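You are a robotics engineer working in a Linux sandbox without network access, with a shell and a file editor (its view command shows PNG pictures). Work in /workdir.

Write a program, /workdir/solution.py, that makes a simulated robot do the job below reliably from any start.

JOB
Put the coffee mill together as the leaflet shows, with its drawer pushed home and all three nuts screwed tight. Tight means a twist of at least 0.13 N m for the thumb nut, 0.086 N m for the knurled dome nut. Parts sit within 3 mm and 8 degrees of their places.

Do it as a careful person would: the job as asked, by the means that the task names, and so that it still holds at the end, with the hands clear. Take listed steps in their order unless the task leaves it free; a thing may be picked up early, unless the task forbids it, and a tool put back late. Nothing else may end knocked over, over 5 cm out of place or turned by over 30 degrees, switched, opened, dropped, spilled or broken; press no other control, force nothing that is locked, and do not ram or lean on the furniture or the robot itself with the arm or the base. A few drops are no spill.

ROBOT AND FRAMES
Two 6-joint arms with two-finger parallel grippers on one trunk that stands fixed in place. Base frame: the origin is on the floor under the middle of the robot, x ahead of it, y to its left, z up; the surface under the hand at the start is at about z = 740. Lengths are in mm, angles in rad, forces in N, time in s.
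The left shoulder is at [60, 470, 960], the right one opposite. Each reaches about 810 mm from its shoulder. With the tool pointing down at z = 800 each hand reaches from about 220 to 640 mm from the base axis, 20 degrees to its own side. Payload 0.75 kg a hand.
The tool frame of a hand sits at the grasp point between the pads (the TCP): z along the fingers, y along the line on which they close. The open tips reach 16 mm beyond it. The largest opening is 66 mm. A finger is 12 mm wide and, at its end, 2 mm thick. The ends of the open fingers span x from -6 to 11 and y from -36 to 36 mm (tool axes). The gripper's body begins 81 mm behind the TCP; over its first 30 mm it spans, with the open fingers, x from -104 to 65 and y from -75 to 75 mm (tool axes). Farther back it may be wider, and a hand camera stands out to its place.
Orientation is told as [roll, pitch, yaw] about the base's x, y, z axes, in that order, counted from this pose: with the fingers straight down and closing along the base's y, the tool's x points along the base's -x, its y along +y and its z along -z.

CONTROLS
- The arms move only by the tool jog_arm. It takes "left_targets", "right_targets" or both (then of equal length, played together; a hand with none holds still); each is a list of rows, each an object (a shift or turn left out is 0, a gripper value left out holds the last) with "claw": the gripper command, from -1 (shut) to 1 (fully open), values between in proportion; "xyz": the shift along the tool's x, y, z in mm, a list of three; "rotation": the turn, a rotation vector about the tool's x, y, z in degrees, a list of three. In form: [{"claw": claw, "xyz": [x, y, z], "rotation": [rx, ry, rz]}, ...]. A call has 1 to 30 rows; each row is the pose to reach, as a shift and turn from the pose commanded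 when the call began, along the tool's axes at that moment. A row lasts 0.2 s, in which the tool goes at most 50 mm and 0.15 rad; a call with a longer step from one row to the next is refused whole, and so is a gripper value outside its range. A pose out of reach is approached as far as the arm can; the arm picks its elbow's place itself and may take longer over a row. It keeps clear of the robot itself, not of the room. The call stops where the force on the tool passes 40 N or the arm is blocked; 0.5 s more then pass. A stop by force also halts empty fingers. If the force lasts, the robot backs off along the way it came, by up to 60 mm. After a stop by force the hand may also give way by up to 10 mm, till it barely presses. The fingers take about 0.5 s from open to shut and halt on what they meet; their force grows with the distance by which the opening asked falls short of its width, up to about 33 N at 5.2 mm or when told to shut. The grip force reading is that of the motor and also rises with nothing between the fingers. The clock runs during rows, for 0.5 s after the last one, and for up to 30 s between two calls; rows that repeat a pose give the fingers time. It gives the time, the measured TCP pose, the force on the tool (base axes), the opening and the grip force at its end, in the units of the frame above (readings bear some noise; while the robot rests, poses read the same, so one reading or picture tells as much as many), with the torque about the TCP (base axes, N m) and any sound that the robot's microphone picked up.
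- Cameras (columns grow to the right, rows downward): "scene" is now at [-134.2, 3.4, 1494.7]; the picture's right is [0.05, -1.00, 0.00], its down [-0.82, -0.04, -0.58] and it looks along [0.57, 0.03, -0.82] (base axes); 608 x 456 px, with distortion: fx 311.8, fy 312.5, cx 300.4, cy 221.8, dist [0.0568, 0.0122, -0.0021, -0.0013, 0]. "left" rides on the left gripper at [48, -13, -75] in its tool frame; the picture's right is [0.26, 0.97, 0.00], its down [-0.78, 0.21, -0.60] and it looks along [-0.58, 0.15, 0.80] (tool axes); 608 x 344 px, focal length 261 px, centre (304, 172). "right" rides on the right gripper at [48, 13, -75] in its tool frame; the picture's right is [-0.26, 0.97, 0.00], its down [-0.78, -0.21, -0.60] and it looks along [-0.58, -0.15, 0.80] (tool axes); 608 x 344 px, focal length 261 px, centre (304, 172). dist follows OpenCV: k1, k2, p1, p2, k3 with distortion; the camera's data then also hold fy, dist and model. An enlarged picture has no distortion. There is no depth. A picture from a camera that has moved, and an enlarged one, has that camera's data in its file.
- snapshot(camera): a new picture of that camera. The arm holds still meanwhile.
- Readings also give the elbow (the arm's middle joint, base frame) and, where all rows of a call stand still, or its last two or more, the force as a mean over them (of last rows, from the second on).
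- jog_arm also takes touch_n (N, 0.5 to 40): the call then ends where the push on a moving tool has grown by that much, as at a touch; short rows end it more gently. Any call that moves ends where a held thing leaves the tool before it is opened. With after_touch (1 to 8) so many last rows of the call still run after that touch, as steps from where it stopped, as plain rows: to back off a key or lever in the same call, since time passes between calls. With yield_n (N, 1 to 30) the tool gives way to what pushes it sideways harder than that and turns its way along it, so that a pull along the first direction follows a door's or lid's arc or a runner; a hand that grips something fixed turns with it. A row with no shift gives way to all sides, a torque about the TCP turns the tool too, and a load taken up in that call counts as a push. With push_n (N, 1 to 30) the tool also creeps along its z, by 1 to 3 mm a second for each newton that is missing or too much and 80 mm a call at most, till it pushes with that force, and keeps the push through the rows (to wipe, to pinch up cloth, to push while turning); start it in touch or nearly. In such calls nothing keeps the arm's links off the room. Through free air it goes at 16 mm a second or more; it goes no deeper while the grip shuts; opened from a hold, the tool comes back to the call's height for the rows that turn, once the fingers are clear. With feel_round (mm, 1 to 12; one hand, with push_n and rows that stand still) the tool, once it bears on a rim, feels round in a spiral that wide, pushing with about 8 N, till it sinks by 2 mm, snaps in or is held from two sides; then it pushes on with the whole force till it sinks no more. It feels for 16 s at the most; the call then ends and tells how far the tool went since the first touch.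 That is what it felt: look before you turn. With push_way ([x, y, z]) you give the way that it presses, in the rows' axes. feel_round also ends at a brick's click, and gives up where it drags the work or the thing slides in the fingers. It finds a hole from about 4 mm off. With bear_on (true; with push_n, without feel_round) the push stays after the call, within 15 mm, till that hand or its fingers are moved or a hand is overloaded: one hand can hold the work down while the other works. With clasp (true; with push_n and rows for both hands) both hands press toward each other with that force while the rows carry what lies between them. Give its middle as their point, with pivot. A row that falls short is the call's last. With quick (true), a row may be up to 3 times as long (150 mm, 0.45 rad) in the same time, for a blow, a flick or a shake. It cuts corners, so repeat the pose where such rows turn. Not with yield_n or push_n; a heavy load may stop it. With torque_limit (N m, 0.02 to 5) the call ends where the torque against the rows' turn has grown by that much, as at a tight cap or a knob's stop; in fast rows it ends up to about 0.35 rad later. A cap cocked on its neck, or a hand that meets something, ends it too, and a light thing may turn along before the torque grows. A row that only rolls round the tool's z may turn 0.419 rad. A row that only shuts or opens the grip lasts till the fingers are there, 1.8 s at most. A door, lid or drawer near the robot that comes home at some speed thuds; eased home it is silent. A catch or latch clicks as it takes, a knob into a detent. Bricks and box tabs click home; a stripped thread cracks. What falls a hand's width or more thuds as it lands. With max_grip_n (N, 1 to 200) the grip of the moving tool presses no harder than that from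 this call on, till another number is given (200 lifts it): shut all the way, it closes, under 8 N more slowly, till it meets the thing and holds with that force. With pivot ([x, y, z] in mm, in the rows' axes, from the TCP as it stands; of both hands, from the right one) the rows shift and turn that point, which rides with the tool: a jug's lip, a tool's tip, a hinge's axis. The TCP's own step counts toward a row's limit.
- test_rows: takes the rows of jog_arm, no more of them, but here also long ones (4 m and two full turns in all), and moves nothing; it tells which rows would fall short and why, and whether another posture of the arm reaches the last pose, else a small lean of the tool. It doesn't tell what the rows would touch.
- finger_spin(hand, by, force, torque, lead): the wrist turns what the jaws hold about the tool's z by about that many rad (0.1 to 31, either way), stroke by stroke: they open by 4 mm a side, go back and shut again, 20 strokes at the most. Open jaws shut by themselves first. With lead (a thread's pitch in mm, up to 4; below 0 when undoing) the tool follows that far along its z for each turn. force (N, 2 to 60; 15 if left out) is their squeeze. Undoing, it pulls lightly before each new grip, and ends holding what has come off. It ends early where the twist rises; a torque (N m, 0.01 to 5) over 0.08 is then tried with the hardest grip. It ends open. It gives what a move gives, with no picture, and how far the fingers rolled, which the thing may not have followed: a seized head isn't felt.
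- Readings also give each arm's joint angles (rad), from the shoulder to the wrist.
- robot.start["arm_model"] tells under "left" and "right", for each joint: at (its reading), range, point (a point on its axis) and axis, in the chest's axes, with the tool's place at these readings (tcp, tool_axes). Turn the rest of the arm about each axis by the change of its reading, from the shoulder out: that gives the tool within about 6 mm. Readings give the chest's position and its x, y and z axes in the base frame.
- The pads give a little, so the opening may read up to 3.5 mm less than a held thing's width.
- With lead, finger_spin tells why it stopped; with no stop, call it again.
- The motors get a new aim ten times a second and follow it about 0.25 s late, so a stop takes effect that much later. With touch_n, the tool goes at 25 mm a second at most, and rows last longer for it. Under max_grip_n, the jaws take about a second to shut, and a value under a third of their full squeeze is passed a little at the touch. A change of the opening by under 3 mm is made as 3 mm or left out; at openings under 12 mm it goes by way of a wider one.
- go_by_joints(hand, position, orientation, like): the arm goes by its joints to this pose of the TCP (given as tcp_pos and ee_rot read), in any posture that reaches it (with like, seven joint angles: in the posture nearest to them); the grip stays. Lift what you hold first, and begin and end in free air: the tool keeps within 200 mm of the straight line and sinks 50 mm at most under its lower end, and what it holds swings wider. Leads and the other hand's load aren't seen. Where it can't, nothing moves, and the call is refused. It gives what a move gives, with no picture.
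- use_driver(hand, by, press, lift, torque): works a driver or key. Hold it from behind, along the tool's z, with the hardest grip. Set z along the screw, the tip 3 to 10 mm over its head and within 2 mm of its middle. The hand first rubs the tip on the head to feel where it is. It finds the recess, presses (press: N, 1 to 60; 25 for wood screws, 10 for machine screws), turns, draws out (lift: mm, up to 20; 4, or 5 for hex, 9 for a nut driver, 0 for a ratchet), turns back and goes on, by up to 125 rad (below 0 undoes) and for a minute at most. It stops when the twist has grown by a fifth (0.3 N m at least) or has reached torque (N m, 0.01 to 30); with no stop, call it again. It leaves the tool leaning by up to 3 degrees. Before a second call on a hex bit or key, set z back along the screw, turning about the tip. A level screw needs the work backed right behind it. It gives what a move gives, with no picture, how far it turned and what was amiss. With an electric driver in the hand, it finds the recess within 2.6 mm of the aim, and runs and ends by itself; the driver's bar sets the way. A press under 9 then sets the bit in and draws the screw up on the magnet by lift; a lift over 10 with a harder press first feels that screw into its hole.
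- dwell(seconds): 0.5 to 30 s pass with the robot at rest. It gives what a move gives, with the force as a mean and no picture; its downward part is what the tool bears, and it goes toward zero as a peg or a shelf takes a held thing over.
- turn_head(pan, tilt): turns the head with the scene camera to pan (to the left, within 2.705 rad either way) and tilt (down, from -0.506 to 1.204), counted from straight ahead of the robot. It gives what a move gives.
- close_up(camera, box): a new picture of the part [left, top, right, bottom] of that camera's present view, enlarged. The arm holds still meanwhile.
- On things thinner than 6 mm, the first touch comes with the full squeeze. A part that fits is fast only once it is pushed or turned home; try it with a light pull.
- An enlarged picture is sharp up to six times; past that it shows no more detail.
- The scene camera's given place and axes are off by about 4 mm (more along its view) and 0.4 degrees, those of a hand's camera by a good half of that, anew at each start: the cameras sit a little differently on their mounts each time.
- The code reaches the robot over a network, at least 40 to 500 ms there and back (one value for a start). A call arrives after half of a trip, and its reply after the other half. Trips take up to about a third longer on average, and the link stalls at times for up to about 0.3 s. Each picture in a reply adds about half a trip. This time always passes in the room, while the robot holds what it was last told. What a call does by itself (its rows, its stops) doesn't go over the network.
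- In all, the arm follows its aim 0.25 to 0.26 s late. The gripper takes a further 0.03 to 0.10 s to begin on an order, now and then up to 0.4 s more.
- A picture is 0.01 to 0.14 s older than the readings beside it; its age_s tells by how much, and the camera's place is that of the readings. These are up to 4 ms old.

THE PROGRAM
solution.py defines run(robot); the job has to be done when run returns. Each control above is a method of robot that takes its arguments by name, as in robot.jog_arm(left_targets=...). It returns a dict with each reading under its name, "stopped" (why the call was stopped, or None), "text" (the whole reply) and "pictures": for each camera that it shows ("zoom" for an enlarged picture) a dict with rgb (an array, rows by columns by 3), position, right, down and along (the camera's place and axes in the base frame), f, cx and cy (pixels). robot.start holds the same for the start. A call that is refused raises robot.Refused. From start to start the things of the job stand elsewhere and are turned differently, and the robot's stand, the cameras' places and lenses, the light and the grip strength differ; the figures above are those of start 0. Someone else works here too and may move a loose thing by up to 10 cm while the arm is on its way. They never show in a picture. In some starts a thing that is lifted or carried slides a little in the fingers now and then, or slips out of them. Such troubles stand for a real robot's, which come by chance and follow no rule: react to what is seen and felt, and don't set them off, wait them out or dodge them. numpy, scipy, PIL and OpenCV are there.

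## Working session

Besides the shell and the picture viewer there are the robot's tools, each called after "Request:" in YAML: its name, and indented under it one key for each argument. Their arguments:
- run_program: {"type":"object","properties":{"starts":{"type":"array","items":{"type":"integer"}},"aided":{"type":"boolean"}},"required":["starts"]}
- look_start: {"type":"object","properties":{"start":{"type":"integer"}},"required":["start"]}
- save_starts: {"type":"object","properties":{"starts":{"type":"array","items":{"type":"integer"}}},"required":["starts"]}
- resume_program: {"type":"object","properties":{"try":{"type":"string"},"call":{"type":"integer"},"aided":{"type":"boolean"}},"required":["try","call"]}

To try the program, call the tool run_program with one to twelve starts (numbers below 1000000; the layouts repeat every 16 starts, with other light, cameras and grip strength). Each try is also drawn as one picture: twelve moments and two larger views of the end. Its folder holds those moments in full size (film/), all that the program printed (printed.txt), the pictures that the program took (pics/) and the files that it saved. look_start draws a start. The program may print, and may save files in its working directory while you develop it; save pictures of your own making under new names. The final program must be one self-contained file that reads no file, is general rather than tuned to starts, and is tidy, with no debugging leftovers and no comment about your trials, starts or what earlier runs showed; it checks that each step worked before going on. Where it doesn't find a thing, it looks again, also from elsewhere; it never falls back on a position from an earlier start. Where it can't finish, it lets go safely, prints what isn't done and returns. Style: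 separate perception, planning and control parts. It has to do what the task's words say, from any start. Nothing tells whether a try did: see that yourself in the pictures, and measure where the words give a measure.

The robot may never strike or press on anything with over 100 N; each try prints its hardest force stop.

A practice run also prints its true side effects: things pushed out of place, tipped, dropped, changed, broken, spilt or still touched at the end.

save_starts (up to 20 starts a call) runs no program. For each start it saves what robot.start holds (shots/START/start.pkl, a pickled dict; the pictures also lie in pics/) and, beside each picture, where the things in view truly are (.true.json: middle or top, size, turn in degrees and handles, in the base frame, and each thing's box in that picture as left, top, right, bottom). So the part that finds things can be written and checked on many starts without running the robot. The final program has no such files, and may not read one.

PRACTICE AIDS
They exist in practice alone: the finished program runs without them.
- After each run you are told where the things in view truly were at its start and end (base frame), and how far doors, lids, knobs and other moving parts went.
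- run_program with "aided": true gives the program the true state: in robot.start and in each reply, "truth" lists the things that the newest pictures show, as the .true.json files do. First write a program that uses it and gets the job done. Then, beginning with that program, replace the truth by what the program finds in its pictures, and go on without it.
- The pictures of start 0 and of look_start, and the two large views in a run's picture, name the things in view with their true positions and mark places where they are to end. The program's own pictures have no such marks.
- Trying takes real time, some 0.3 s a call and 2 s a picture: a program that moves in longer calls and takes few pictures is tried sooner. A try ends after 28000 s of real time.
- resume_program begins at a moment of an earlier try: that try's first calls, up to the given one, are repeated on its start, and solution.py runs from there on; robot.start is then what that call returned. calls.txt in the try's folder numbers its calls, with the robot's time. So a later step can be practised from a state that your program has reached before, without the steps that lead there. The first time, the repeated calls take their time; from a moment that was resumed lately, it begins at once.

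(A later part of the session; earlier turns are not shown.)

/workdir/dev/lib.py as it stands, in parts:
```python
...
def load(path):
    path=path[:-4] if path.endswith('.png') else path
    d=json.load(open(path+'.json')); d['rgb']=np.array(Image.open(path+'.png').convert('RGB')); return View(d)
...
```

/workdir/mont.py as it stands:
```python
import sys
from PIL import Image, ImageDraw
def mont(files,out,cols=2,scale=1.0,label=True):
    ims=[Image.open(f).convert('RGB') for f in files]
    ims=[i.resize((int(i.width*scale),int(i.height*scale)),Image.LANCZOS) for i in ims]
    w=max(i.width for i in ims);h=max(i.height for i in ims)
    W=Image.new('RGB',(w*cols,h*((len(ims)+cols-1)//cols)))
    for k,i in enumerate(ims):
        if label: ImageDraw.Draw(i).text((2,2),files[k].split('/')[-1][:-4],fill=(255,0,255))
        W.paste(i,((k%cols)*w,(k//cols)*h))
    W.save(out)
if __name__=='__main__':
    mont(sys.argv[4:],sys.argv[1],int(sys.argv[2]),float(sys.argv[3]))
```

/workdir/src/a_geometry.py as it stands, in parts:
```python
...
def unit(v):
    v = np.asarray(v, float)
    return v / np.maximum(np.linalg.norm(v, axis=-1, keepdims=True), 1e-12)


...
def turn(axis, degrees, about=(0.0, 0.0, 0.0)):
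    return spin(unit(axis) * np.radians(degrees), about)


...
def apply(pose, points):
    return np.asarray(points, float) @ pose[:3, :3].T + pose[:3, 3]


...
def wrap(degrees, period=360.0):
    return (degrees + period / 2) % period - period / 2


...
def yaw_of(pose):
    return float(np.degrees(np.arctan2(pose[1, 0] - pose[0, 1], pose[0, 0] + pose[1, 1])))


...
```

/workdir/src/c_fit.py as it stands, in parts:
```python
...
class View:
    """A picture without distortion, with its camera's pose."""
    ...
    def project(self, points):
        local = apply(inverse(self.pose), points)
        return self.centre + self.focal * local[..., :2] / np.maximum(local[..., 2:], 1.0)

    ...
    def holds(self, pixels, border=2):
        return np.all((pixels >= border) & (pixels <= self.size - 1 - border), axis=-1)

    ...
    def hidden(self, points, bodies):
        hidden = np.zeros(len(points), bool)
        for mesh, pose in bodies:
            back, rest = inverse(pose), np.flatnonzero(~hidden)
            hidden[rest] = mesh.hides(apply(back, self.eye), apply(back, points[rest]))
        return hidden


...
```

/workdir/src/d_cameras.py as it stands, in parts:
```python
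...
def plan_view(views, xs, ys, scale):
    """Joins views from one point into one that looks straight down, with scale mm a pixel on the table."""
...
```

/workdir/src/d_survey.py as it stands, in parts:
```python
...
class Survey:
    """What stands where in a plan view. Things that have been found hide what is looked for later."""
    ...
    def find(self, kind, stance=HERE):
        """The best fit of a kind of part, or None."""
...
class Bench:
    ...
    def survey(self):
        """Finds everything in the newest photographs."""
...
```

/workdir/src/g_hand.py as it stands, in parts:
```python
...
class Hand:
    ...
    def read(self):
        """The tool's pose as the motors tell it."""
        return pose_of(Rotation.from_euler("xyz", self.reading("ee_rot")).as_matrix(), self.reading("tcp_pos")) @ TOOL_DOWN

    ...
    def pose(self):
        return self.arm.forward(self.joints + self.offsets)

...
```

```bash
cd /workdir; cat src/f_plan.py src/g_hand.py
```

```text
# =============================================================================
# Planning: room for the hand, grips and ways.
# =============================================================================


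class Solid:
    """Convex pieces that move together, to measure their distance from other things."""

    def __init__(self, *pieces):
        self.pieces = [np.reshape(piece, (-1, 3)) for piece in pieces]
        self.corners = np.concatenate(self.pieces)
        self.planes = [np.unique(ConvexHull(piece).equations.round(3), axis=0).astype(np.float32) for piece in self.pieces]

    def distance(self, points, limit):
        """The distance to the nearest of the points, negative inside, and limit at the most."""
        for piece, planes in zip(self.pieces, self.planes):
            near = points[np.all((points > piece.min(0) - limit) & (points < piece.max(0) + limit), axis=1)]
            if len(near):
                limit = min(limit, float((near @ planes[:, :3].T + planes[:, 3]).max(1).min()))
        return limit


def hand_solid(opening, *loads):
    """The gripper in the tool frame, with the boxes round what it carries: pairs of a mesh and its pose."""
    finger = finger_lofts(opening, -72.0)[0]
    carried = [apply(pose, block(*zip(mesh.corners.min(0), mesh.corners.max(0)))) for mesh, pose in loads]
    return Solid(finger, finger * [1, -1, 1], block((-104, 65), (-75, 75), (-200, -81)),
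                 block((-30, 65), (-45, 45), (-81, -68)), *carried)


ROBOT_PLATE = Mesh(block((150, 182), (-320, 320), (800, 835)))


class Room:
    """Bodies on the table that a hand has to keep clear of."""

    def __init__(self, bodies, boards=()):
        self.boards = boards
        self.points = np.concatenate([ROBOT_PLATE.skin, *(apply(pose, mesh.skin) for mesh, pose in bodies)])

    def floor(self, points, border=0.0):
        """The height of the table or board under each point."""
        heights = np.full(len(points), TABLE_Z)
        for mesh, pose in self.boards:
            over = np.all(np.abs(apply(inverse(pose), points)[:, :2]) < mesh.corners.max(0)[:2] + border, axis=1)
            heights[over] = BOARD_Z
        return heights

    def headroom(self, solid, pose):
        corners = apply(pose, solid.corners)
        return float((corners[:, 2] - self.floor(corners, 3.0)).min())

    def clearance(self, solid, pose, limit=20.0):
        corners = apply(pose, solid.corners)
        near = np.all((self.points > corners.min(0) - limit) & (self.points < corners.max(0) + limit), axis=1)
        return solid.distance(apply(inverse(pose), self.points[near]).astype(np.float32), limit)


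def strain(arm, pose):
    """How awkward a pose is for an arm: 0 for an easy one, infinite where it is out of reach."""
    stretch, joints = arm.stretch(pose), arm.solve(pose)
    if stretch > 597 or not 0.3 < joints[4] < 2.1 or abs(joints[3]) > 1.7 or abs(joints[5]) > 2.9:
        return np.inf
    return (max(stretch - 555, 0) / 20) ** 2 + (max(0.7 - joints[4], 0) / 0.25) ** 2 + (max(abs(joints[5]) - 2.5, 0) / 0.4) ** 2


class Grip:
    """The tool's pose in a part's frame, the width that it holds and the opening to come with."""

    def __init__(self, point, tips, azimuth, lean, width, opening, cost=0.0, middle=2.5):
        """The pads meet the part at point and reach down to the height tips. A lean lowers the camera's side."""
        angle = np.radians(lean)
        beyond = (point[2] - tips - 5 * abs(np.sin(angle))) / np.cos(angle)
        self.pose = shift(point) @ turn(Z, azimuth) @ turn(Y, -lean) @ TOOL_DOWN @ shift(-middle, 0.0, beyond - 16.0)
        self.lean, self.width, self.opening, self.cost = lean, width, opening, cost + (lean / 25) ** 2


LEANS = range(-30, 51, 5)
GRIPS = {
    "box": [Grip(apply(turn(Z, side), (0, 46.5, 82.5)), 76.5, side + flip, lean, 47, 63, side % 180 == 0)
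            for side in range(0, 360, 90) for flip in (0, 180) for lean in LEANS],
    "drawer": [Grip((0, -17, 22), 12, 90, lean, 56, 66) for lean in LEANS],
    "ring": [Grip((0, 0, 19.5), 13.5, azimuth, lean, 44, 62) for azimuth in range(30, 360, 60) for lean in LEANS],
    "spindle": [Grip((0, 0, 70), 70 - 9 * np.cos(np.radians(lean)) - 5 * np.sin(np.radians(lean)), azimuth, lean, 10, 44,
                     ((lean - 45) / 10) ** 2 - (lean / 25) ** 2) for azimuth in range(0, 360, 15) for lean in range(30, 66, 5)],
    "hopper": [Grip((0, 0, 46.5), 37, side + off, lean, 22, 42, (off / 15) ** 2)
               for side in (90, 270) for off in (-30, -15, 0, 15, 30) for lean in LEANS],
    "crank": [Grip((0, 0, 7), 2, side + off, lean, 20, 44, (off / 15) ** 2 + side / 90)
              for side in (0, 180) for off in (-30, -15, 0, 15, 30) for lean in LEANS],
    "thumb nut": [Grip((0, 0, 10), 4, azimuth, lean, 20, 42, middle=0.0) for azimuth in range(0, 360, 15) for lean in LEANS],
    "dome nut": [Grip((0, 0, 8), 2.5, azimuth, lean, 22, 44, middle=0.0) for azimuth in range(0, 360, 15) for lean in LEANS]}
STAND_OFF = 65.0


def backed(pose, distance):
    return pose @ shift(0.0, 0.0, -distance)


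def raised(pose, height):
    return shift(0.0, 0.0, height) @ pose


def crowding(room, grip, tool):
    """How narrow it is for the open hand on its way to a grip: 0 in the open, infinite where it would hit."""
    solid = hand_solid(grip.opening)
    gap_left = min(room.clearance(solid, backed(tool, distance), 15.0) for distance in (0.0, 20.0, STAND_OFF))
    return np.inf if gap_left < 2.5 or room.headroom(solid, tool) < -4.0 else ((15.0 - gap_left) / 6) ** 2


def arc(first, last, lift):
    """Joint angles from 0 to 1 along a way that the shoulder raises by lift rad in between."""
    def course(share):
        rise = lift * min(1.0, share / 0.2, (1 - share) / 0.2)
        ahead = np.clip((share - 0.15) / 0.7, 0.0, 1.0) if lift else share
        return first + (last - first) * ahead + rise * np.array([0.0, -1.0, 0.0, 0.0, 0.6, 0.0])

    return course


def plan_way(arm, room, solid, first, last):
    """The lowest arc between two postures that is nowhere nearer to things than at its ends, or than 25 mm."""
    def gaps(course):
        poses = [arm.forward(course(share)) for share in np.linspace(0.0, 1.0, 25)]
        return np.array([min(room.clearance(solid, pose, 25.0), room.headroom(solid, pose)) for pose in poses])

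    best = None
    for lift in (0.0, 0.06, 0.12, 0.2, 0.3, 0.4):
        course = arc(first, last, lift)
        along = gaps(course)
        wanted = np.minimum(np.minimum(along[0] + np.arange(25) * 3.0, along[-1] + np.arange(25)[::-1] * 3.0), 25.0)
        short = (wanted - along).max()
        if best is None or short < best[0]:
            best = short, course
        if short < 2.0:
            break
    return best[1]


BOX_SOLID = Solid(block((-70, 70), (-70, 70), (0, LID_Z)))
WORK_X, WORK_Y, WORK_YAW = 303.0, -40.0, 180.0


def level(pose):
    """A pose of the box as it stands on the table."""
    middle = apply(pose, Z * LID_Z)
    return upright(middle[0], middle[1], TABLE_Z, yaw_of(pose))


def plan_box_ways(box, room):
    """Lists of poses that draw the box out from between the boards and turn it to where both hands reach it."""
    start, yaw, best = box[:2, 3], yaw_of(box), None
    for aside in (0.0, 15.0, -15.0, 35.0, -35.0):
        goal = np.array([WORK_X, WORK_Y + aside])
        for slant in (0.0, 0.1, -0.1, 0.25, -0.25):
            out = np.array([WORK_X, start[1] + slant * (start[0] - WORK_X)]) if start[0] > WORK_X + 25 else start
            ways = []
            for angle in (wrap(WORK_YAW - yaw), wrap(WORK_YAW - yaw) - np.copysign(360.0, wrap(WORK_YAW - yaw))):
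                draw = np.linspace(0, 1, 1 + int(length(out - start) / 15), endpoint=False)
                swivel = np.linspace(0, 1, 2 + int(max(length(goal - out) / 15, abs(angle) / 8)))
                ways.append([upright(*(start + (out - start) * s), TABLE_Z, yaw) for s in draw]
                            + [upright(*(out + (goal - out) * s), TABLE_Z, yaw + angle * s) for s in swivel])
            cost = abs(aside) / 10 + abs(slant) * 4 + max(20.0 - room.clearance(BOX_SOLID, pose) for pose in ways[0][2:] or ways[0])
            if best is None or cost < best[0]:
                best = cost, ways[:1]
    return best[1]


def plan_box_stroke(arms, way, room):
    """The arm and grip that take the box farthest along a way, and the poses up to there."""
    best = (np.inf,)
    for name, arm in arms.items():
        for grip in GRIPS["box"]:
            worst = strain(arm, way[0] @ grip.pose) + 0.3 * strain(arm, backed(way[0] @ grip.pose, STAND_OFF))
            roll, count = arm.solve(way[0] @ grip.pose)[5], 0
            for pose in way if worst < np.inf else ():
                tool = pose @ grip.pose
                if strain(arm, tool) > max(worst, 3.5) or abs(arm.solve(tool)[5] - roll) > 1.0:
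                    break
                roll, count = arm.solve(tool)[5], count + 1
            cost = grip.cost + worst + 0.5 * (len(way) - count) + 3.0 * (count < len(way))
            if count > 1 and cost < best[0]:
                cost += crowding(room, grip, way[0] @ grip.pose)
                best = min(best, (cost, name, grip, way[:count]), key=lambda choice: choice[0])
    return best[1:]


def plan_viewpoint(arm, target, distance):
    """A pose on the arm's own side from which the hand's camera sees a point between the open fingers."""
    facing = turn(Z, heading(target - arm.shoulder))
    poses = [shift(target) @ facing @ turn(Y, -lean) @ TOOL_DOWN @ shift(distance * 0.5, 0, -distance) for lean in range(0, 50, 5)]
    return min(poses, key=lambda pose: strain(arm, pose) + tilt_of(pose @ TOOL_DOWN) / 20)

# =============================================================================
# Control: the hands.
# =============================================================================


class Trouble(Exception):
    """A step did not go as it should."""


class Link:
    """The robot's calls, with the newest readings kept."""

    def __init__(self, robot):
        self.robot, self.readings = robot, robot.start

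    def call(self, name, **arguments):
        try:
            reply = getattr(self.robot, name)(**arguments)
        except self.robot.Refused as refusal:
            raise Trouble(f"{name} was refused: {refusal}") from refusal
        if "left_tcp_pos" in reply:
            self.readings = reply
        return reply


FULL_OPENING = 66.0
SAG = np.array([0.0, -17.0, -9.0, 0.0, 1.0, 0.0]) / 1000
FRICTION = np.array([5.0, 10.0, 6.0, 2.5, 3.0, 4.0]) / 1000
OFFSET_SPREAD = np.array([25.0, 20.0, 25.0, 60.0, 50.0, 50.0]) / 1000
OFFSET_DRIFT = np.array([2.0, 2.5, 3.0, 6.0, 6.0, 6.0]) / 1000
ROW_TURN = 0.12


def claw_for(opening):
    return float(np.clip(2 * opening / FULL_OPENING - 1, -1.0, 1.0))


class Hand:
    """One arm with its gripper and camera. Its poses are true ones, as far as they are known."""

    def __init__(self, link, name):
        self.link, self.name = link, name
        start = link.robot.start
        self.arm = Kinematics(start["arm_model"][name], np.array(start["chest position"]))
        self.camera = Camera(link, name, start["pictures"][name])
        self.mount = inverse(self.read) @ View(start["pictures"][name]).pose
        self.slack, self.offsets, self.travel = np.zeros(6), np.zeros(6), 0.0
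        at_tool = self.arm.jacobian(self.joints)[:3] / 6.0
        self.doubt = np.linalg.inv(np.diag(OFFSET_SPREAD ** -2) + at_tool.T @ at_tool)

    def reading(self, key):
        return np.array(self.link.readings[f"{self.name}_{key}"])

    @property
    def read(self):
        """The tool's pose as the motors tell it."""
        return pose_of(Rotation.from_euler("xyz", self.reading("ee_rot")).as_matrix(), self.reading("tcp_pos")) @ TOOL_DOWN

    @property
    def pose(self):
        return self.arm.forward(self.joints + self.offsets)

    @property
    def joints(self):
        return self.arm.solve(self.read)

    @property
    def opening(self):
        return float(self.reading("gripper_width"))

    def joints_for(self, pose):
        return self.arm.solve(pose) - self.offsets

    def call(self, name, **arguments):
        return self.link.call(name, hand=self.name, **arguments)

    def play(self, path, opening=None, **options):
        """Goes through joint angles, a row each, and leads every joint by what its friction takes."""
        start = before = self.joints
        slack, poses = self.slack, [HERE]
        origin = inverse(self.arm.forward(start + SAG + slack))
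        for joints in path:
            way = np.clip((joints - before) / 0.002, -1.0, 1.0)
            slack = slack + way * np.maximum(FRICTION - np.sign(way) * slack, 0.0)
            last, pose, before = poses[-1], origin @ self.arm.forward(joints + SAG + slack), joints
            step = gap(last, pose)
            count = 1 + int(max(length(step[:3]) / 48.0, length(step[3:]) / 0.145))
            poses += [between(last, pose, (k + 1) / count) for k in range(count)]
        claw = {} if opening is None else {"claw": claw_for(opening)}
        rows = [{"xyz": pose[:3, 3].tolist(), "rotation": np.degrees(rotvec_of(pose)).tolist(), **claw} for pose in poses[1:31]]
        reply = self.link.call("jog_arm", **{f"{self.name}_targets": rows}, **options)
        left_over = np.where(np.abs(self.joints - start) < 0.003, before - self.joints, 0.0)
        self.slack = np.clip(slack + left_over, -2 * FRICTION, 2 * FRICTION) * (reply["stopped"] is None)
        self.travel += 0.05 + length(self.joints - start)
        return reply

    def follow(self, course, step, **options):
        """Goes along joint angles that are given as a function from 0 to 1, at step mm a row."""
        shares = np.linspace(0.0, 1.0, 21)
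        poses = [self.arm.forward(course(share)) for share in shares]
        steps = np.array([gap(a, b) for a, b in zip(poses, poses[1:])])
        rates = np.maximum(np.linalg.norm(steps[:, :3], axis=1) / step, np.linalg.norm(steps[:, 3:], axis=1) / ROW_TURN)
        marks = np.r_[0.0, np.cumsum(rates + 1e-6)]
        count = int(np.ceil(marks[-1]))
        path = [course(share) for share in np.interp(np.arange(1, count + 1) / count * marks[-1], marks, shares)]
        for part in np.array_split(path, 1 + count // 27):
            reply = self.play(part, **options)
            if reply["stopped"]:
                break
        return reply

    def line(self, goal, step=15.0, **options):
        """Goes to a pose in a straight line."""
        start = self.pose
        return self.follow(lambda share: self.joints_for(between(start, goal, share)), step, **options)

    def travel_to(self, goal, room, loads=(), opening=None):
        """Goes to a pose over whatever is in the way."""
        solid = hand_solid(max(self.opening, opening or 0.0), *loads)
        course = plan_way(self.arm, room, solid, self.joints + self.offsets, self.arm.solve(goal))
        return self.follow(lambda share: course(share) - self.offsets, 25.0 if loads else 35.0, opening=opening)

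    def settle(self, goal, within=0.6, point=(0.0, 0.0, 0.0), tries=6):
        """Brings a point that rides with the tool to its place, and the tool nearly to its axes."""
        weights = np.diag([1.0, 1.0, 0.6, 70.0, 70.0, 70.0])
        for _ in range(tries):
            miss = gap(self.pose @ shift(point), goal @ shift(point))
            if length(weights @ miss) < within * 1.5 and length(miss[:2]) < within:
                return True
            joints = self.joints
            effect = self.arm.jacobian(joints + self.offsets)
            effect[:3] -= cross_matrix(goal[:3, :3] @ point) @ effect[3:]
            effect = weights @ effect
            self.play([joints + np.linalg.solve(effect.T @ effect + np.eye(6) * 40.0 ** 2, effect.T @ weights @ miss)])
        return False

    def grip(self, opening, **options):
        """Opens or shuts the fingers to so many mm, and tells the opening that they come to."""
        self.link.call("jog_arm", **{f"{self.name}_targets": [{"claw": claw_for(opening)}]}, **options)
        return self.opening

    def look(self, points=None, margin=0.0):
        view = self.camera.close_up(self.pose @ self.mount, points, margin)
        view.screens = [(finger_screen(self.opening), self.pose)]
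        return view

    def locate(self, view, shape, expected, own_doubt, reach, screens=(), least=0.35):
        """Fits a resting thing in a view of this hand, and learns from it how far the joints' readings are off."""
        self.doubt = self.doubt + np.diag(OFFSET_DRIFT ** 2) * min(self.travel, 1.0)
        self.travel, before = 0.0, self.pose
        effect = -self.arm.jacobian(self.joints + self.offsets)
        effect[:3] -= cross_matrix(expected[:3, 3] - before[:3, 3]) @ effect[3:]
        spread = effect @ self.doubt @ effect.T + own_doubt
        roll = np.degrees(np.sqrt(np.trace(spread[3:, 3:]) / 3))
        rolls = np.arange(-2, 3) * 3.0 if roll > 2 else (-2.0, 0.0, 2.0) if roll > 0.8 else (0.0,)
        fit = fit_near([view], shape, expected, spread, reach, screens, rolls, (0.95, 1.0, 1.05) if reach > 12 else (1.0,))
        if fit.score >= least:
            gain = self.doubt @ effect.T @ np.linalg.inv(spread)
            self.offsets = self.offsets + gain @ gap(expected, fit.pose)
            self.doubt = self.doubt - gain @ (spread - fit.covariance) @ gain.T
            change = self.pose @ inverse(before)
            fit.pose, view.pose = change @ fit.pose, change @ view.pose
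            view.screens = [(mesh, change @ pose) for mesh, pose in view.screens]
        return fit

    def find_mount(self):
        """Finds from the open fingers how the camera sits on the hand."""
        fingers = finger_lines(self.opening)
        view = self.camera.close_up(self.mount, [[4, -33, 16], [4, 33, 16], [0, -36, -14], [0, 36, -14]], 8.0)
        fit = fit_near([view], [(fingers, HERE)], HERE, doubt(2.5, 0.2, view.eye), 10.0, rolls=(0.0,))
        if fit.score > 0.3:
            self.mount = inverse(fit.pose) @ self.mount
        return fit
```

```bash
cd /workdir; cat src/h_job.py dev/lib.py solution.py
```

```text
# =============================================================================
# Control: the job.
# =============================================================================

BOX_DOUBT = doubt([8.0, 8.0, 0.3], [0.05, 0.05, 3.0])


class Job:
    def __init__(self, robot):
        self.link = Link(robot)
        self.hands = {name: Hand(self.link, name) for name in ("left", "right")}
        self.bench = None

    def park(self, hand):
        goal = shift(300.0, 470.0 * np.sign(hand.arm.shoulder[1]), 1080.0) @ TOOL_DOWN
        if length(gap(hand.pose, goal)[:3]) > 30:
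            room = self.bench.room() if self.bench else Room([])
            hand.travel_to(goal, room, opening=FULL_OPENING)

    def look_round(self):
        for hand in self.hands.values():
            self.park(hand)
        self.bench.photograph()
        self.bench.survey()

    def sight_box(self, hand, reach, spread=BOX_DOUBT, view=None, screens=()):
        """Measures where the box is, and with that how the hand stands."""
        box = self.bench.box
        view = view or hand.look()
        fit = hand.locate(view, self.bench.mill, level(box.pose), spread, reach, screens)
        if fit.score < 0.35:
            raise Trouble("the box is not where it was")
        box.pose = fit.pose
        return view

    def get_bearings(self):
        """Measures the cameras' and joints' errors, and finds the parts and the front of the box."""
        for hand in self.hands.values():
            hand.find_mount()
            self.park(hand)
        bench = self.bench = Bench(self.link)
        self.look_round()
        surveyed, places, views = bench.box.pose, [], []
        for hand in self.hands.values():
            bench.box.pose = level(surveyed)
            hand.travel_to(plan_viewpoint(hand.arm, apply(bench.box.pose, Z * 50), 190.0), bench.room())
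            view = self.sight_box(hand, 45.0, doubt([12.0, 12.0, 0.3], [0.05, 0.05, 0.7]))
            places.append(bench.box.pose)
            views.append((view, bench.box.pose))
            self.park(hand)
        bench.box.pose = surveyed
        bench.aim_head(between(*places, 0.5))
        bench.survey()
        front = yaw_of(places[0]) + (0.0 if sum(front_shows(*seen) for seen in views) > 0 else 180.0)
        bench.box.pose = level(between(*places, 0.5) @ turn(Z, front - yaw_of(places[0])))

    def move_box(self):
        bench = self.bench
        for _ in range(6):
            box = level(bench.box.pose)
            way = plan_box_ways(box, Room(bench.bodies(bench.box) + bench.boards))[0]
            miss = gap(box, way[-1])
            if length(miss[:2]) < 12 and abs(np.degrees(miss[5])) < 6:
                return
            name, grip, stroke = plan_box_stroke({name: hand.arm for name, hand in self.hands.items()}, way, bench.room(bench.box))
            hand = self.hands[name]
            for other in self.hands.values():
                if other is not hand:
                    self.park(other)
            hand.travel_to(backed(box @ grip.pose, STAND_OFF), bench.room(), opening=grip.opening)
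            self.sight_box(hand, 20.0)
            hand.line(backed(bench.box.pose @ grip.pose, 20.0))
            self.sight_box(hand, 6.0)
            hand.settle(backed(bench.box.pose @ grip.pose, 18.0), 1.0)
            hand.line(bench.box.pose @ grip.pose, 6.0)
            hand.settle(bench.box.pose @ grip.pose, 1.5)
            print("box grip", name, grip.lean, len(stroke), len(way), g6(hand.pose, bench.box.pose @ grip.pose), hand.grip(0.0))
            held = inverse(level(bench.box.pose)) @ hand.pose
            path = [hand.joints_for(pose @ held) for pose in stroke[1:]]
            for part in np.array_split(path, 1 + len(path) // 20):
                reply = hand.play(part)
                print(reply["stopped"], g6(hand.pose, hand.arm.forward(part[-1] + hand.offsets)), hand.reading("wrist_force"), hand.opening)
            bench.box.pose = level(hand.pose @ inverse(held))
            hand.grip(grip.opening)
            hand.line(backed(hand.pose, 45.0))
            self.sight_box(hand, 15.0)
        raise Trouble("the box does not come to its place")


def front_shows(view, box):
    """Above 0 where a view tells that the drawer's opening is at the box's -y, below 0 where at its +y."""
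    for side, pose in ((1.0, box), (-1.0, box @ turn(Z, 180))):
        outline = Outline(view, [(BOX_FRONT, pose)], [(BOX, pose)], 3.0)
        facing = unit(view.eye - apply(pose, (0, -60, 40))) @ -pose[:3, 1]
        if len(outline) > 12 and facing > 0.1:
            strength = outline.edges_near(2)[1].max(1).mean()
            print("front", side, len(outline), round(facing, 2), round(strength, 2))
            return side * facing * (strength - 0.25)
    return 0.0
import json, glob, pickle, sys, time, os
from PIL import Image
for _f in sorted(glob.glob('/workdir/src/*.py')): exec(compile(open(_f).read(),_f,'exec'))
np.set_printoptions(precision=2,suppress=True,linewidth=200)
def load(path):
    path=path[:-4] if path.endswith('.png') else path
    d=json.load(open(path+'.json')); d['rgb']=np.array(Image.open(path+'.png').convert('RGB')); return View(d)
def draw(view,bodies,screens=(),scale=1,gamma=0.7,spacing=3,img=None,col=(0,255,0)):
    if img is None:
        img=(255*(view.rgb/255.)**gamma).astype(np.uint8); img=cv2.resize(img,None,fx=scale,fy=scale,interpolation=cv2.INTER_CUBIC)
    if bodies:
        o=Outline(view,bodies,screens,spacing=spacing,most=3000)
        for p in o.pixels:
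            x,y=np.round((p+.5)*scale-.5).astype(int); img[y:y+(2 if scale>1.6 else 1),x:x+(2 if scale>1.6 else 1)]=col
    return img
def sheet(imgs,out,cols=2):
    h=max(i.shape[0] for i in imgs); w=max(i.shape[1] for i in imgs)
    W=np.zeros((h*((len(imgs)+cols-1)//cols),w*cols,3),np.uint8)
    for k,i in enumerate(imgs): W[(k//cols)*h:(k//cols)*h+i.shape[0],(k%cols)*w:(k%cols)*w+i.shape[1]]=i
    Image.fromarray(W).save(out)
def g6(a,b): return gap(a,b)*np.r_[1,1,1,57.3,57.3,57.3]
def true_pose(t,mesh):
    """pose from a truth item (tilt direction unknown)"""
    T=upright(*t['centre'],t['yaw']); return T@shift(-mesh.middle)
def pack(v): return dict(rgb=v.rgb,f=v.focal,cx=v.centre[0]+.5,cy=v.centre[1]+.5,right=v.pose[:3,0],down=v.pose[:3,1],along=v.pose[:3,2],position=v.pose[:3,3])
_fit_near=fit_near; LOG={'n':0,'link':None,'on':True}
def fit_near(views,shape,expected,cov,reach,screens=(),*a,**k):
    f=_fit_near(views,shape,expected,cov,reach,screens,*a,**k)
    if LOG['on']:
        LOG['n']+=1; nm=[k.name for k in KINDS.values() if k.mesh is shape[0][0]]; nm=nm[0] if nm else 'other'
        print('  [%d] %s %.2f n%d'%(LOG['n'],nm,f.score,f.count),np.round(g6(expected,f.pose),1))
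        os.makedirs('fits',exist_ok=True)
        im=draw(views[0],[(m,expected@p) for m,p in shape],screens,col=(255,0,255),spacing=9)
        Image.fromarray(draw(views[0],[(m,f.pose@p) for m,p in shape],screens,img=im,spacing=4)).save('fits/%03d.png'%LOG['n'])
    return f
_call=Link.call
def _counted(self,name,**k):
    self.count=getattr(self,'count',0)+1
    r=_call(self,name,**k)
    if r.get('truth'): self.truth=r['truth']
    if r.get('stopped'): print('  STOP',self.count,name,r['stopped'])
    for line in r['text'].split('\n'):
        if 'sound' in line or 'heard' in line: print('  SOUND',self.count,line)
    return r
Link.call=_counted
def truth(job,*names):
    T=job.link.call('snapshot',camera='scene').get('truth',[])
    for t in T:
        if any(n in t['name'] for n in names): print('  TRUE',t['name'],t['centre'],t['yaw'],t.get('tilt'),{k:v for k,v in t.items() if k not in('name','centre','yaw','tilt','size','box','foot_top_z')})
    return T
class _P(pickle.Pickler):
    def persistent_id(s,o):
        if isinstance(o,Link): return 'link'
        for n,v in globals().items():
            if o is v and isinstance(v,(Mesh,type)): return 'g:'+n
        if isinstance(o,Kind): return 'k:'+o.name
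        if isinstance(o,Mesh):
            for n,v in BOARDS.items():
                if o is v: return 'b:'+n
def save(job,tag):
    if job.bench: views,job.bench.views=job.bench.views,[]
    with open(tag+'.pkl','wb') as f: _P(f).dump((job.link.count,job))
    job.bench.views=views
    print('== SAVED',tag,'call',job.link.count)
def restore(robot,path):
    link=Link(robot)
    class U(pickle.Unpickler):
        def persistent_load(s,p): return link if p=='link' else {'g':globals(),'k':KINDS,'b':BOARDS}[p[0]][p[2:]]
    link.count,job=U(open(path,'rb')).load()
    return job
exec(open('/workdir/dev/lib.py').read())
def run(robot):
    job=Job(robot); job.get_bearings()
    print('box',job.bench.box.pose[:3,3],yaw_of(job.bench.box.pose))
    for t in job.bench.loose: print(t.kind.name,t.middle)
    save(job,'bearings')
    job.move_box()
    print('box',job.bench.box.pose[:3,3],yaw_of(job.bench.box.pose))
    save(job,'box')
```

```bash
cd /workdir; ls runs; ls runs/010_start1 runs/010_start1/fits runs/010_start1/pics; cat runs/010_start1/printed.txt; ls pics
```

```text
002_start1
003_start0
004_start6
005_start6
006_start0
007_start0
007_start1
007_start2
008_start0
008_start1
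008_start10
008_start11
008_start2
008_start3
008_start4
008_start5
008_start6
008_start7
008_start8
008_start9
009_start0
009_start2
009_start6
009_start8
010_start1
010_start6
runs/010_start1:
bearings.pkl
box.pkl
calls.txt
film
film.png
fits
pics
printed.txt
solution.py

runs/010_start1/fits:
001.png
002.png
003.png
004.png
005.png
006.png
007.png

runs/010_start1/pics:
000_left.json
000_left.png
000_right.json
000_right.png
000_scene.json
000_scene.png
001_zoom.json
001_zoom.png
003_zoom.json
003_zoom.png
007_scene.json
007_scene.png
008_zoom.json
008_zoom.png
009_zoom.json
009_zoom.png
010_zoom.json
010_zoom.png
011_zoom.json
011_zoom.png
012_zoom.json
012_zoom.png
013_zoom.json
013_zoom.png
016_zoom.json
016_zoom.png
020_zoom.json
020_zoom.png
024_zoom.json
024_zoom.png
026_zoom.json
026_zoom.png
042_zoom.json
042_zoom.png
  [1] other 0.76 n483 [ 0.9  2.3 -1.7  0.   0.1  0.1]
  [2] other 0.75 n490 [-3.1 -0.1  4.3 -0.1 -0.1 -0.2]
  [3] box 0.66 n441 [ 4.3 21.1 -5.4  4.  -1.7 -3.5]
  [4] box 0.52 n434 [  6.8  -2.  -11.6  -4.   -1.1   1.3]
front -1.0 95 0.46 0.34
front -1.0 62 0.28 0.61
box [589.28  12.22 740.  ] -100.70035794721964
hopper [ 658.71 -206.93  776.46]
ring [494.37 174.87 762.43]
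crank [ 426.07 -266.63  758.78]
drawer [501.93 294.36 770.  ]
spindle [670.01 183.32 803.74]
thumb nut [ 497.82 -158.39  758.01]
thumb nut [ 557.01 -167.16  758.  ]
dome nut [ 580.06 -357.45  750.38]
== SAVED bearings call 18
  [5] box 0.80 n275 [-3.2 -3.  -0.3 -0.1  0.1 -0. ]
  [6] box 0.71 n286 [ 0.1  0.1  0.  -0.  -0.  -0. ]
box grip left 30 31 31 [-1.16 -0.49  1.53  0.25 -0.11 -0.28] 47.1
None [-7.72 -6.08 -0.22  0.14  0.33 -1.56] [  8.3 -10.6  -1.3] 47.1
None [ 3.79 -0.03  0.53 -0.51  0.11  0.71] [-7.6 11.1  0. ] 47.4
  [7] box 0.81 n309 [ 0.4 -0.3 -0.  -0.   0.1  0.6]
box [299.74 -39.57 740.  ] 179.86162921073588
== SAVED box call 35
a.png
b.png
c.png
m1.png
m2.png
```

View /workdir/start0/pics/000_scene.png

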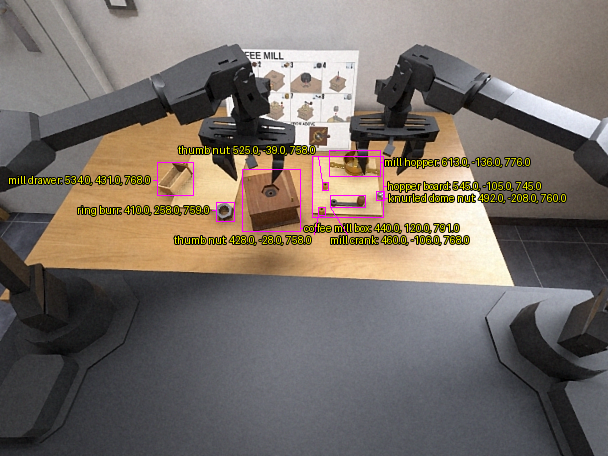

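```bash
cd /workdir; python3 mont.py pics/m1.png 2 1 runs/010_start1/fits/003.png runs/010_start1/fits/004.png runs/010_start1/fits/007.png runs/010_start6/fits/003.png runs/010_start6/fits/004.png runs/010_start6/fits/007.png; cat runs/010_start6/printed.txt
```

```text
  [1] other 0.77 n477 [ 4.7  0.  -4.  -0.1 -0.  -0.1]
  [2] other 0.76 n486 [-1.7  0.7  1.8  0.2 -0.2 -0.1]
  [3] box 0.70 n396 [-13.4   4.5  -1.5   1.2  -0.3  -2. ]
  [4] box 0.63 n352 [-21.1  14.8   6.    4.7   3.4  -4.4]
front 1.0 52 0.27 0.81
front 1.0 24 0.22 0.75
box [519.92   6.77 740.  ] -91.44590100628228
hopper [ 612.38 -192.1   775.74]
ring [560.38 178.68 761.83]
crank [ 471.48 -265.84  768.6 ]
drawer [457.68 281.62 768.82]
spindle [623.54 191.65 803.67]
thumb nut [ 476.25 -138.96  757.95]
thumb nut [ 520.74 -129.75  757.94]
dome nut [ 401.89 -288.32  750.44]
== SAVED bearings call 18
  [5] box 0.79 n256 [ 1.7  2.1  0.8 -0.1  0.1 -0.1]
  [6] box 0.77 n258 [ 0.8 -0.1  0.1 -0.   0.1  0.2]
box grip left 25 28 28 [ 0.98 -0.04  0.97  0.09 -0.33  0.15] 47.2
None [-11.06  -4.18  -0.32   0.32   0.83  -1.07] [  8.3 -10.3  -4.4] 47.2
None [ 3.06 -1.43 -0.07 -0.35 -0.25 -0.3 ] [-4.4  9.9  2.1] 49.0
  [7] box 0.84 n276 [ 0.3 -2.5  0.1 -0.1 -0.   6.4]
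  [8] box 0.79 n284 [-6.3 -2.3 -1.5 -0.1  0.2  0.3]
  [9] box 0.81 n277 [ 0.2  1.5  1.5  0.2 -0.  -0.2]
box grip right 0 3 3 [ 0.48 -0.82 -1.57 -0.24  0.1  -0.06] 47.2
None [ 4.96 -1.65 -0.08  0.19 -0.26 -1.12] [-1.7 -0.1 -5.7] 47.2
  [10] box 0.81 n292 [-0.5 -0.9 -1.9 -0.1  0.1  0. ]
box [297.8  -39.61 739.85] -178.87532279773072
== SAVED box call 45
```

View /workdir/pics/m1.png

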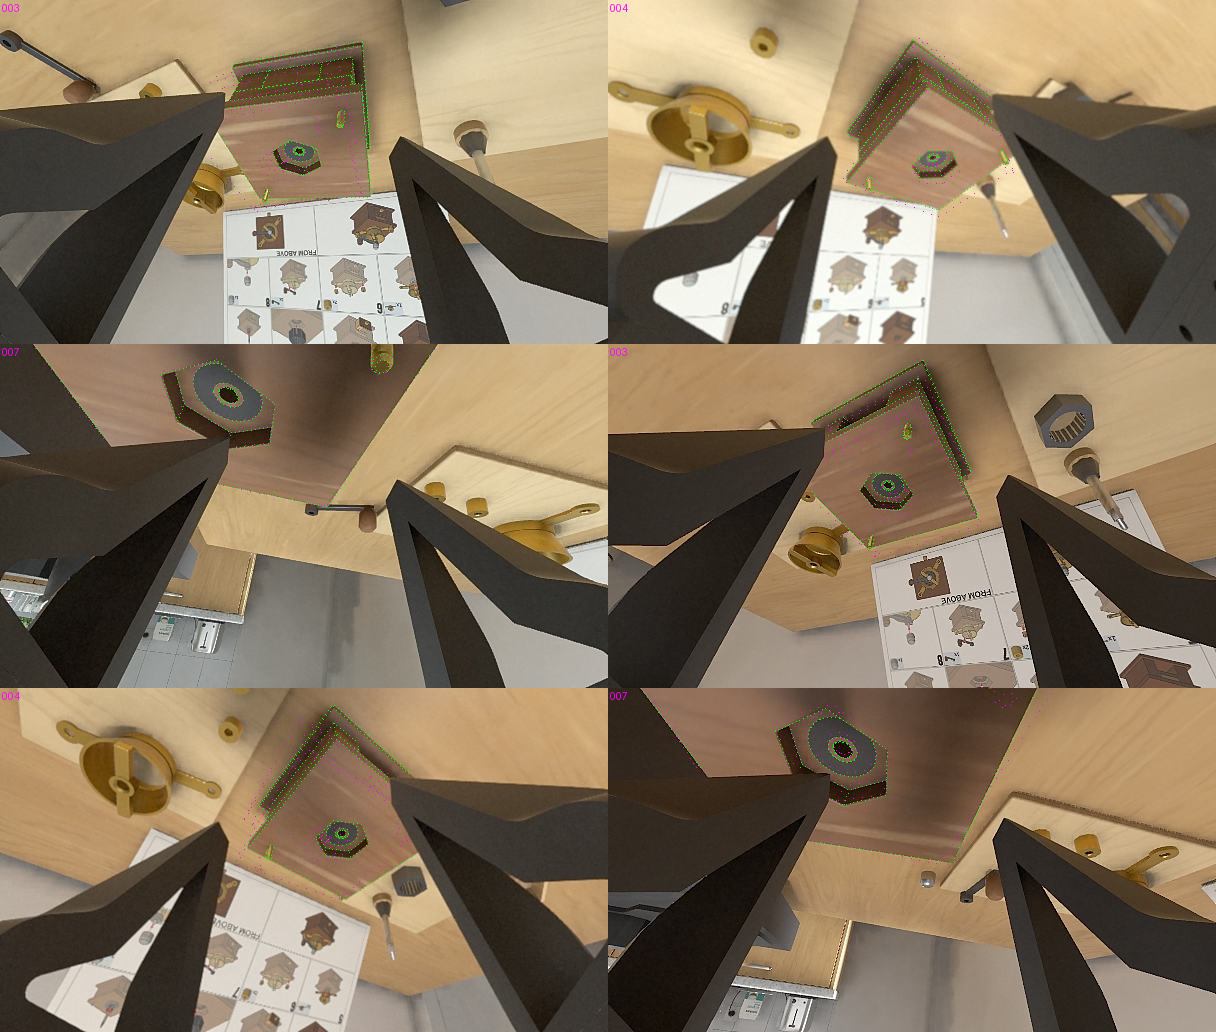

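View /workdir/runs/010_start6/film.png

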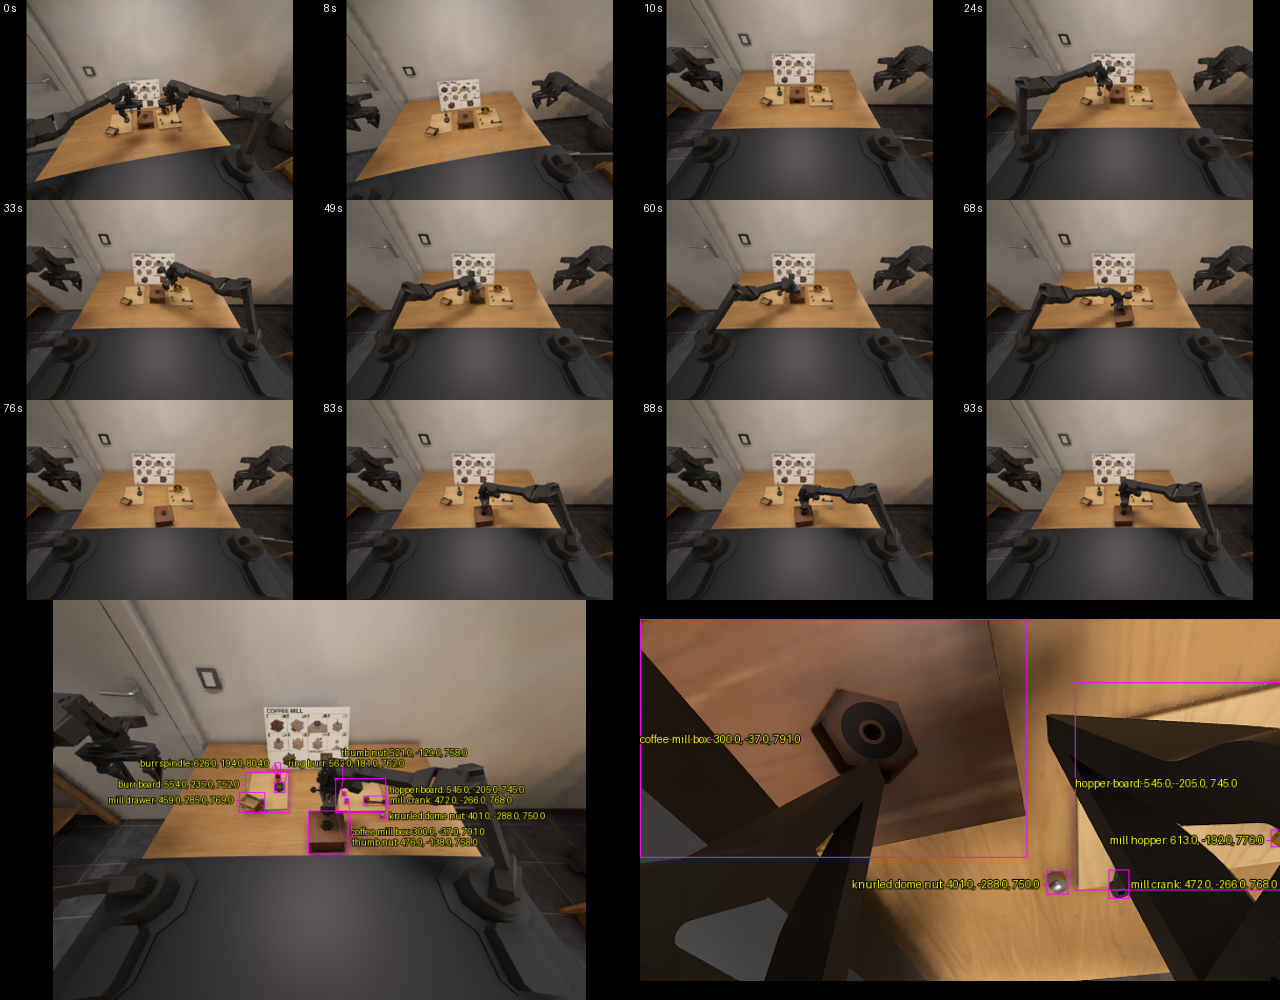

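```bash
cd /workdir; cat dev/surv.py; cat > dev/front.py <<'E'
exec(open('/workdir/dev/lib.py').read())
def front_dark(view, box):
    xs, zs = np.meshgrid(np.arange(-56.0, 57.0, 2.0), np.arange(13.0, 40.0, 2.0))
    points = apply(box, np.stack([xs.ravel(), np.full(xs.size, -60.5), zs.ravel()], 1))
    pixels = view.project(points)
    seen = view.holds(pixels) & ~view.hidden(points, [(BOX, box), *view.screens])
    facing = unit(view.eye - apply(box, (0, -60, 25))) @ -box[:3, 1]
    inner, outer = seen & (np.abs(xs.ravel()) < 25), seen & (np.abs(xs.ravel()) > 34)
    if facing<0.1 or min(inner.sum(), outer.sum()) < 15: return None
    light = np.log(cv2.remap(view.rgb.astype(np.float32).mean(2), pixels[None].astype(np.float32), None, cv2.INTER_LINEAR)[0] + 5)
    return round(facing,2), inner.sum(), round(float(np.median(light[outer]) - np.median(light[inner])),2), round(float(np.percentile(light[outer],20) - np.percentile(light[inner],20)),2)
for d in sys.argv[1:]:
    views,T=pickle.load(open(d+'/survey.pkl','rb')); views=[View(v) for v in views]
    plan=plan_view(views,(TABLE_X[0]-10,TABLE_X[1]+40),TABLE_Y,PLAN_SCALE); s=Survey(plan); f=s.find(KINDS['box'])
    t=[t for t in T if 'box' in t['name']][0]
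    box=f.pose if abs(wrap(yaw_of(f.pose)-t['yaw']))<90 else f.pose@turn(Z,180)
    print(d,t['yaw'],'front',front_dark(plan,box),'back',front_dark(plan,box@turn(Z,180)))
E
python3 dev/front.py runs/008_start{0..11}
```

```text
exec(open('/workdir/dev/lib.py').read())
NAMES={'box':'coffee mill box','hopper':'mill hopper','ring':'ring burr','crank':'mill crank','drawer':'mill drawer','spindle':'burr spindle','thumb nut':'thumb nut','dome nut':'knurled dome nut'}
imgs=[]
for f in sys.argv[1:]:
    P,truth=pickle.load(open(f+'/survey.pkl','rb')); t0=time.time()
    plan=plan_view([View(p) for p in P],(190,820),(-500,570),0.7); S=Survey(plan); line=[]
    for n in ('box','hopper','ring','crank','drawer','spindle','thumb nut','thumb nut','dome nut'):
        k=KINDS[n]; fit=S.find(k)
        if fit is None: line.append(n+' NONE'); continue
        S.add(k.mesh,fit.pose); c=apply(fit.pose,k.mesh.middle)
        t=min([t for t in truth if t['name']==NAMES[n]],key=lambda t:length(c-t['centre']))
        e=c-t['centre']
        line.append('%s %.2f d%.0f y%.0f t%.0f/%.0f'%(n[:3],fit.score,length(e[:2]),wrap(yaw_of(fit.pose)-t['yaw'],k.period) if k.period else 0,tilt_of(fit.pose),t.get('tilt',0)))
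    B=[]
    for s in BOARDS:
        fit=S.find_board(s); B.append((BOARDS[s],fit.pose)); line.append('%.2f'%fit.score)
    print(f[-2:],'|'.join(line),'%.0fs'%(time.time()-t0))
    imgs.append(draw(plan,S.bodies+B,gamma=1)[:700,80:1500])
sheet(imgs[:4],'pics/a.png',1)
runs/008_start0 -164.0 front None back None
runs/008_start1 80.0 front None back (np.float64(0.65), np.int64(350), -0.04, -0.03)
runs/008_start2 0.0 front None back None
runs/008_start3 -107.0 front (np.float64(0.57), np.int64(350), 1.01, 1.09) back None
runs/008_start4 -79.0 front (np.float64(0.62), np.int64(350), 0.92, 1.03) back None
runs/008_start5 -94.0 front (np.float64(0.6), np.int64(350), 0.83, 0.89) back None
runs/008_start6 -92.0 front (np.float64(0.63), np.int64(350), 0.88, 0.99) back None
runs/008_start7 20.0 front None back (np.float64(0.15), np.int64(175), 0.01, -0.0)
runs/008_start8 -114.0 front (np.float64(0.52), np.int64(350), 0.95, 1.14) back None
runs/008_start9 17.0 front None back (np.float64(0.18), np.int64(275), 0.03, 0.01)
runs/008_start10 -84.0 front (np.float64(0.6), np.int64(350), 0.82, 0.9) back None
runs/008_start11 82.0 front None back (np.float64(0.65), np.int64(350), -0.04, -0.05)
```

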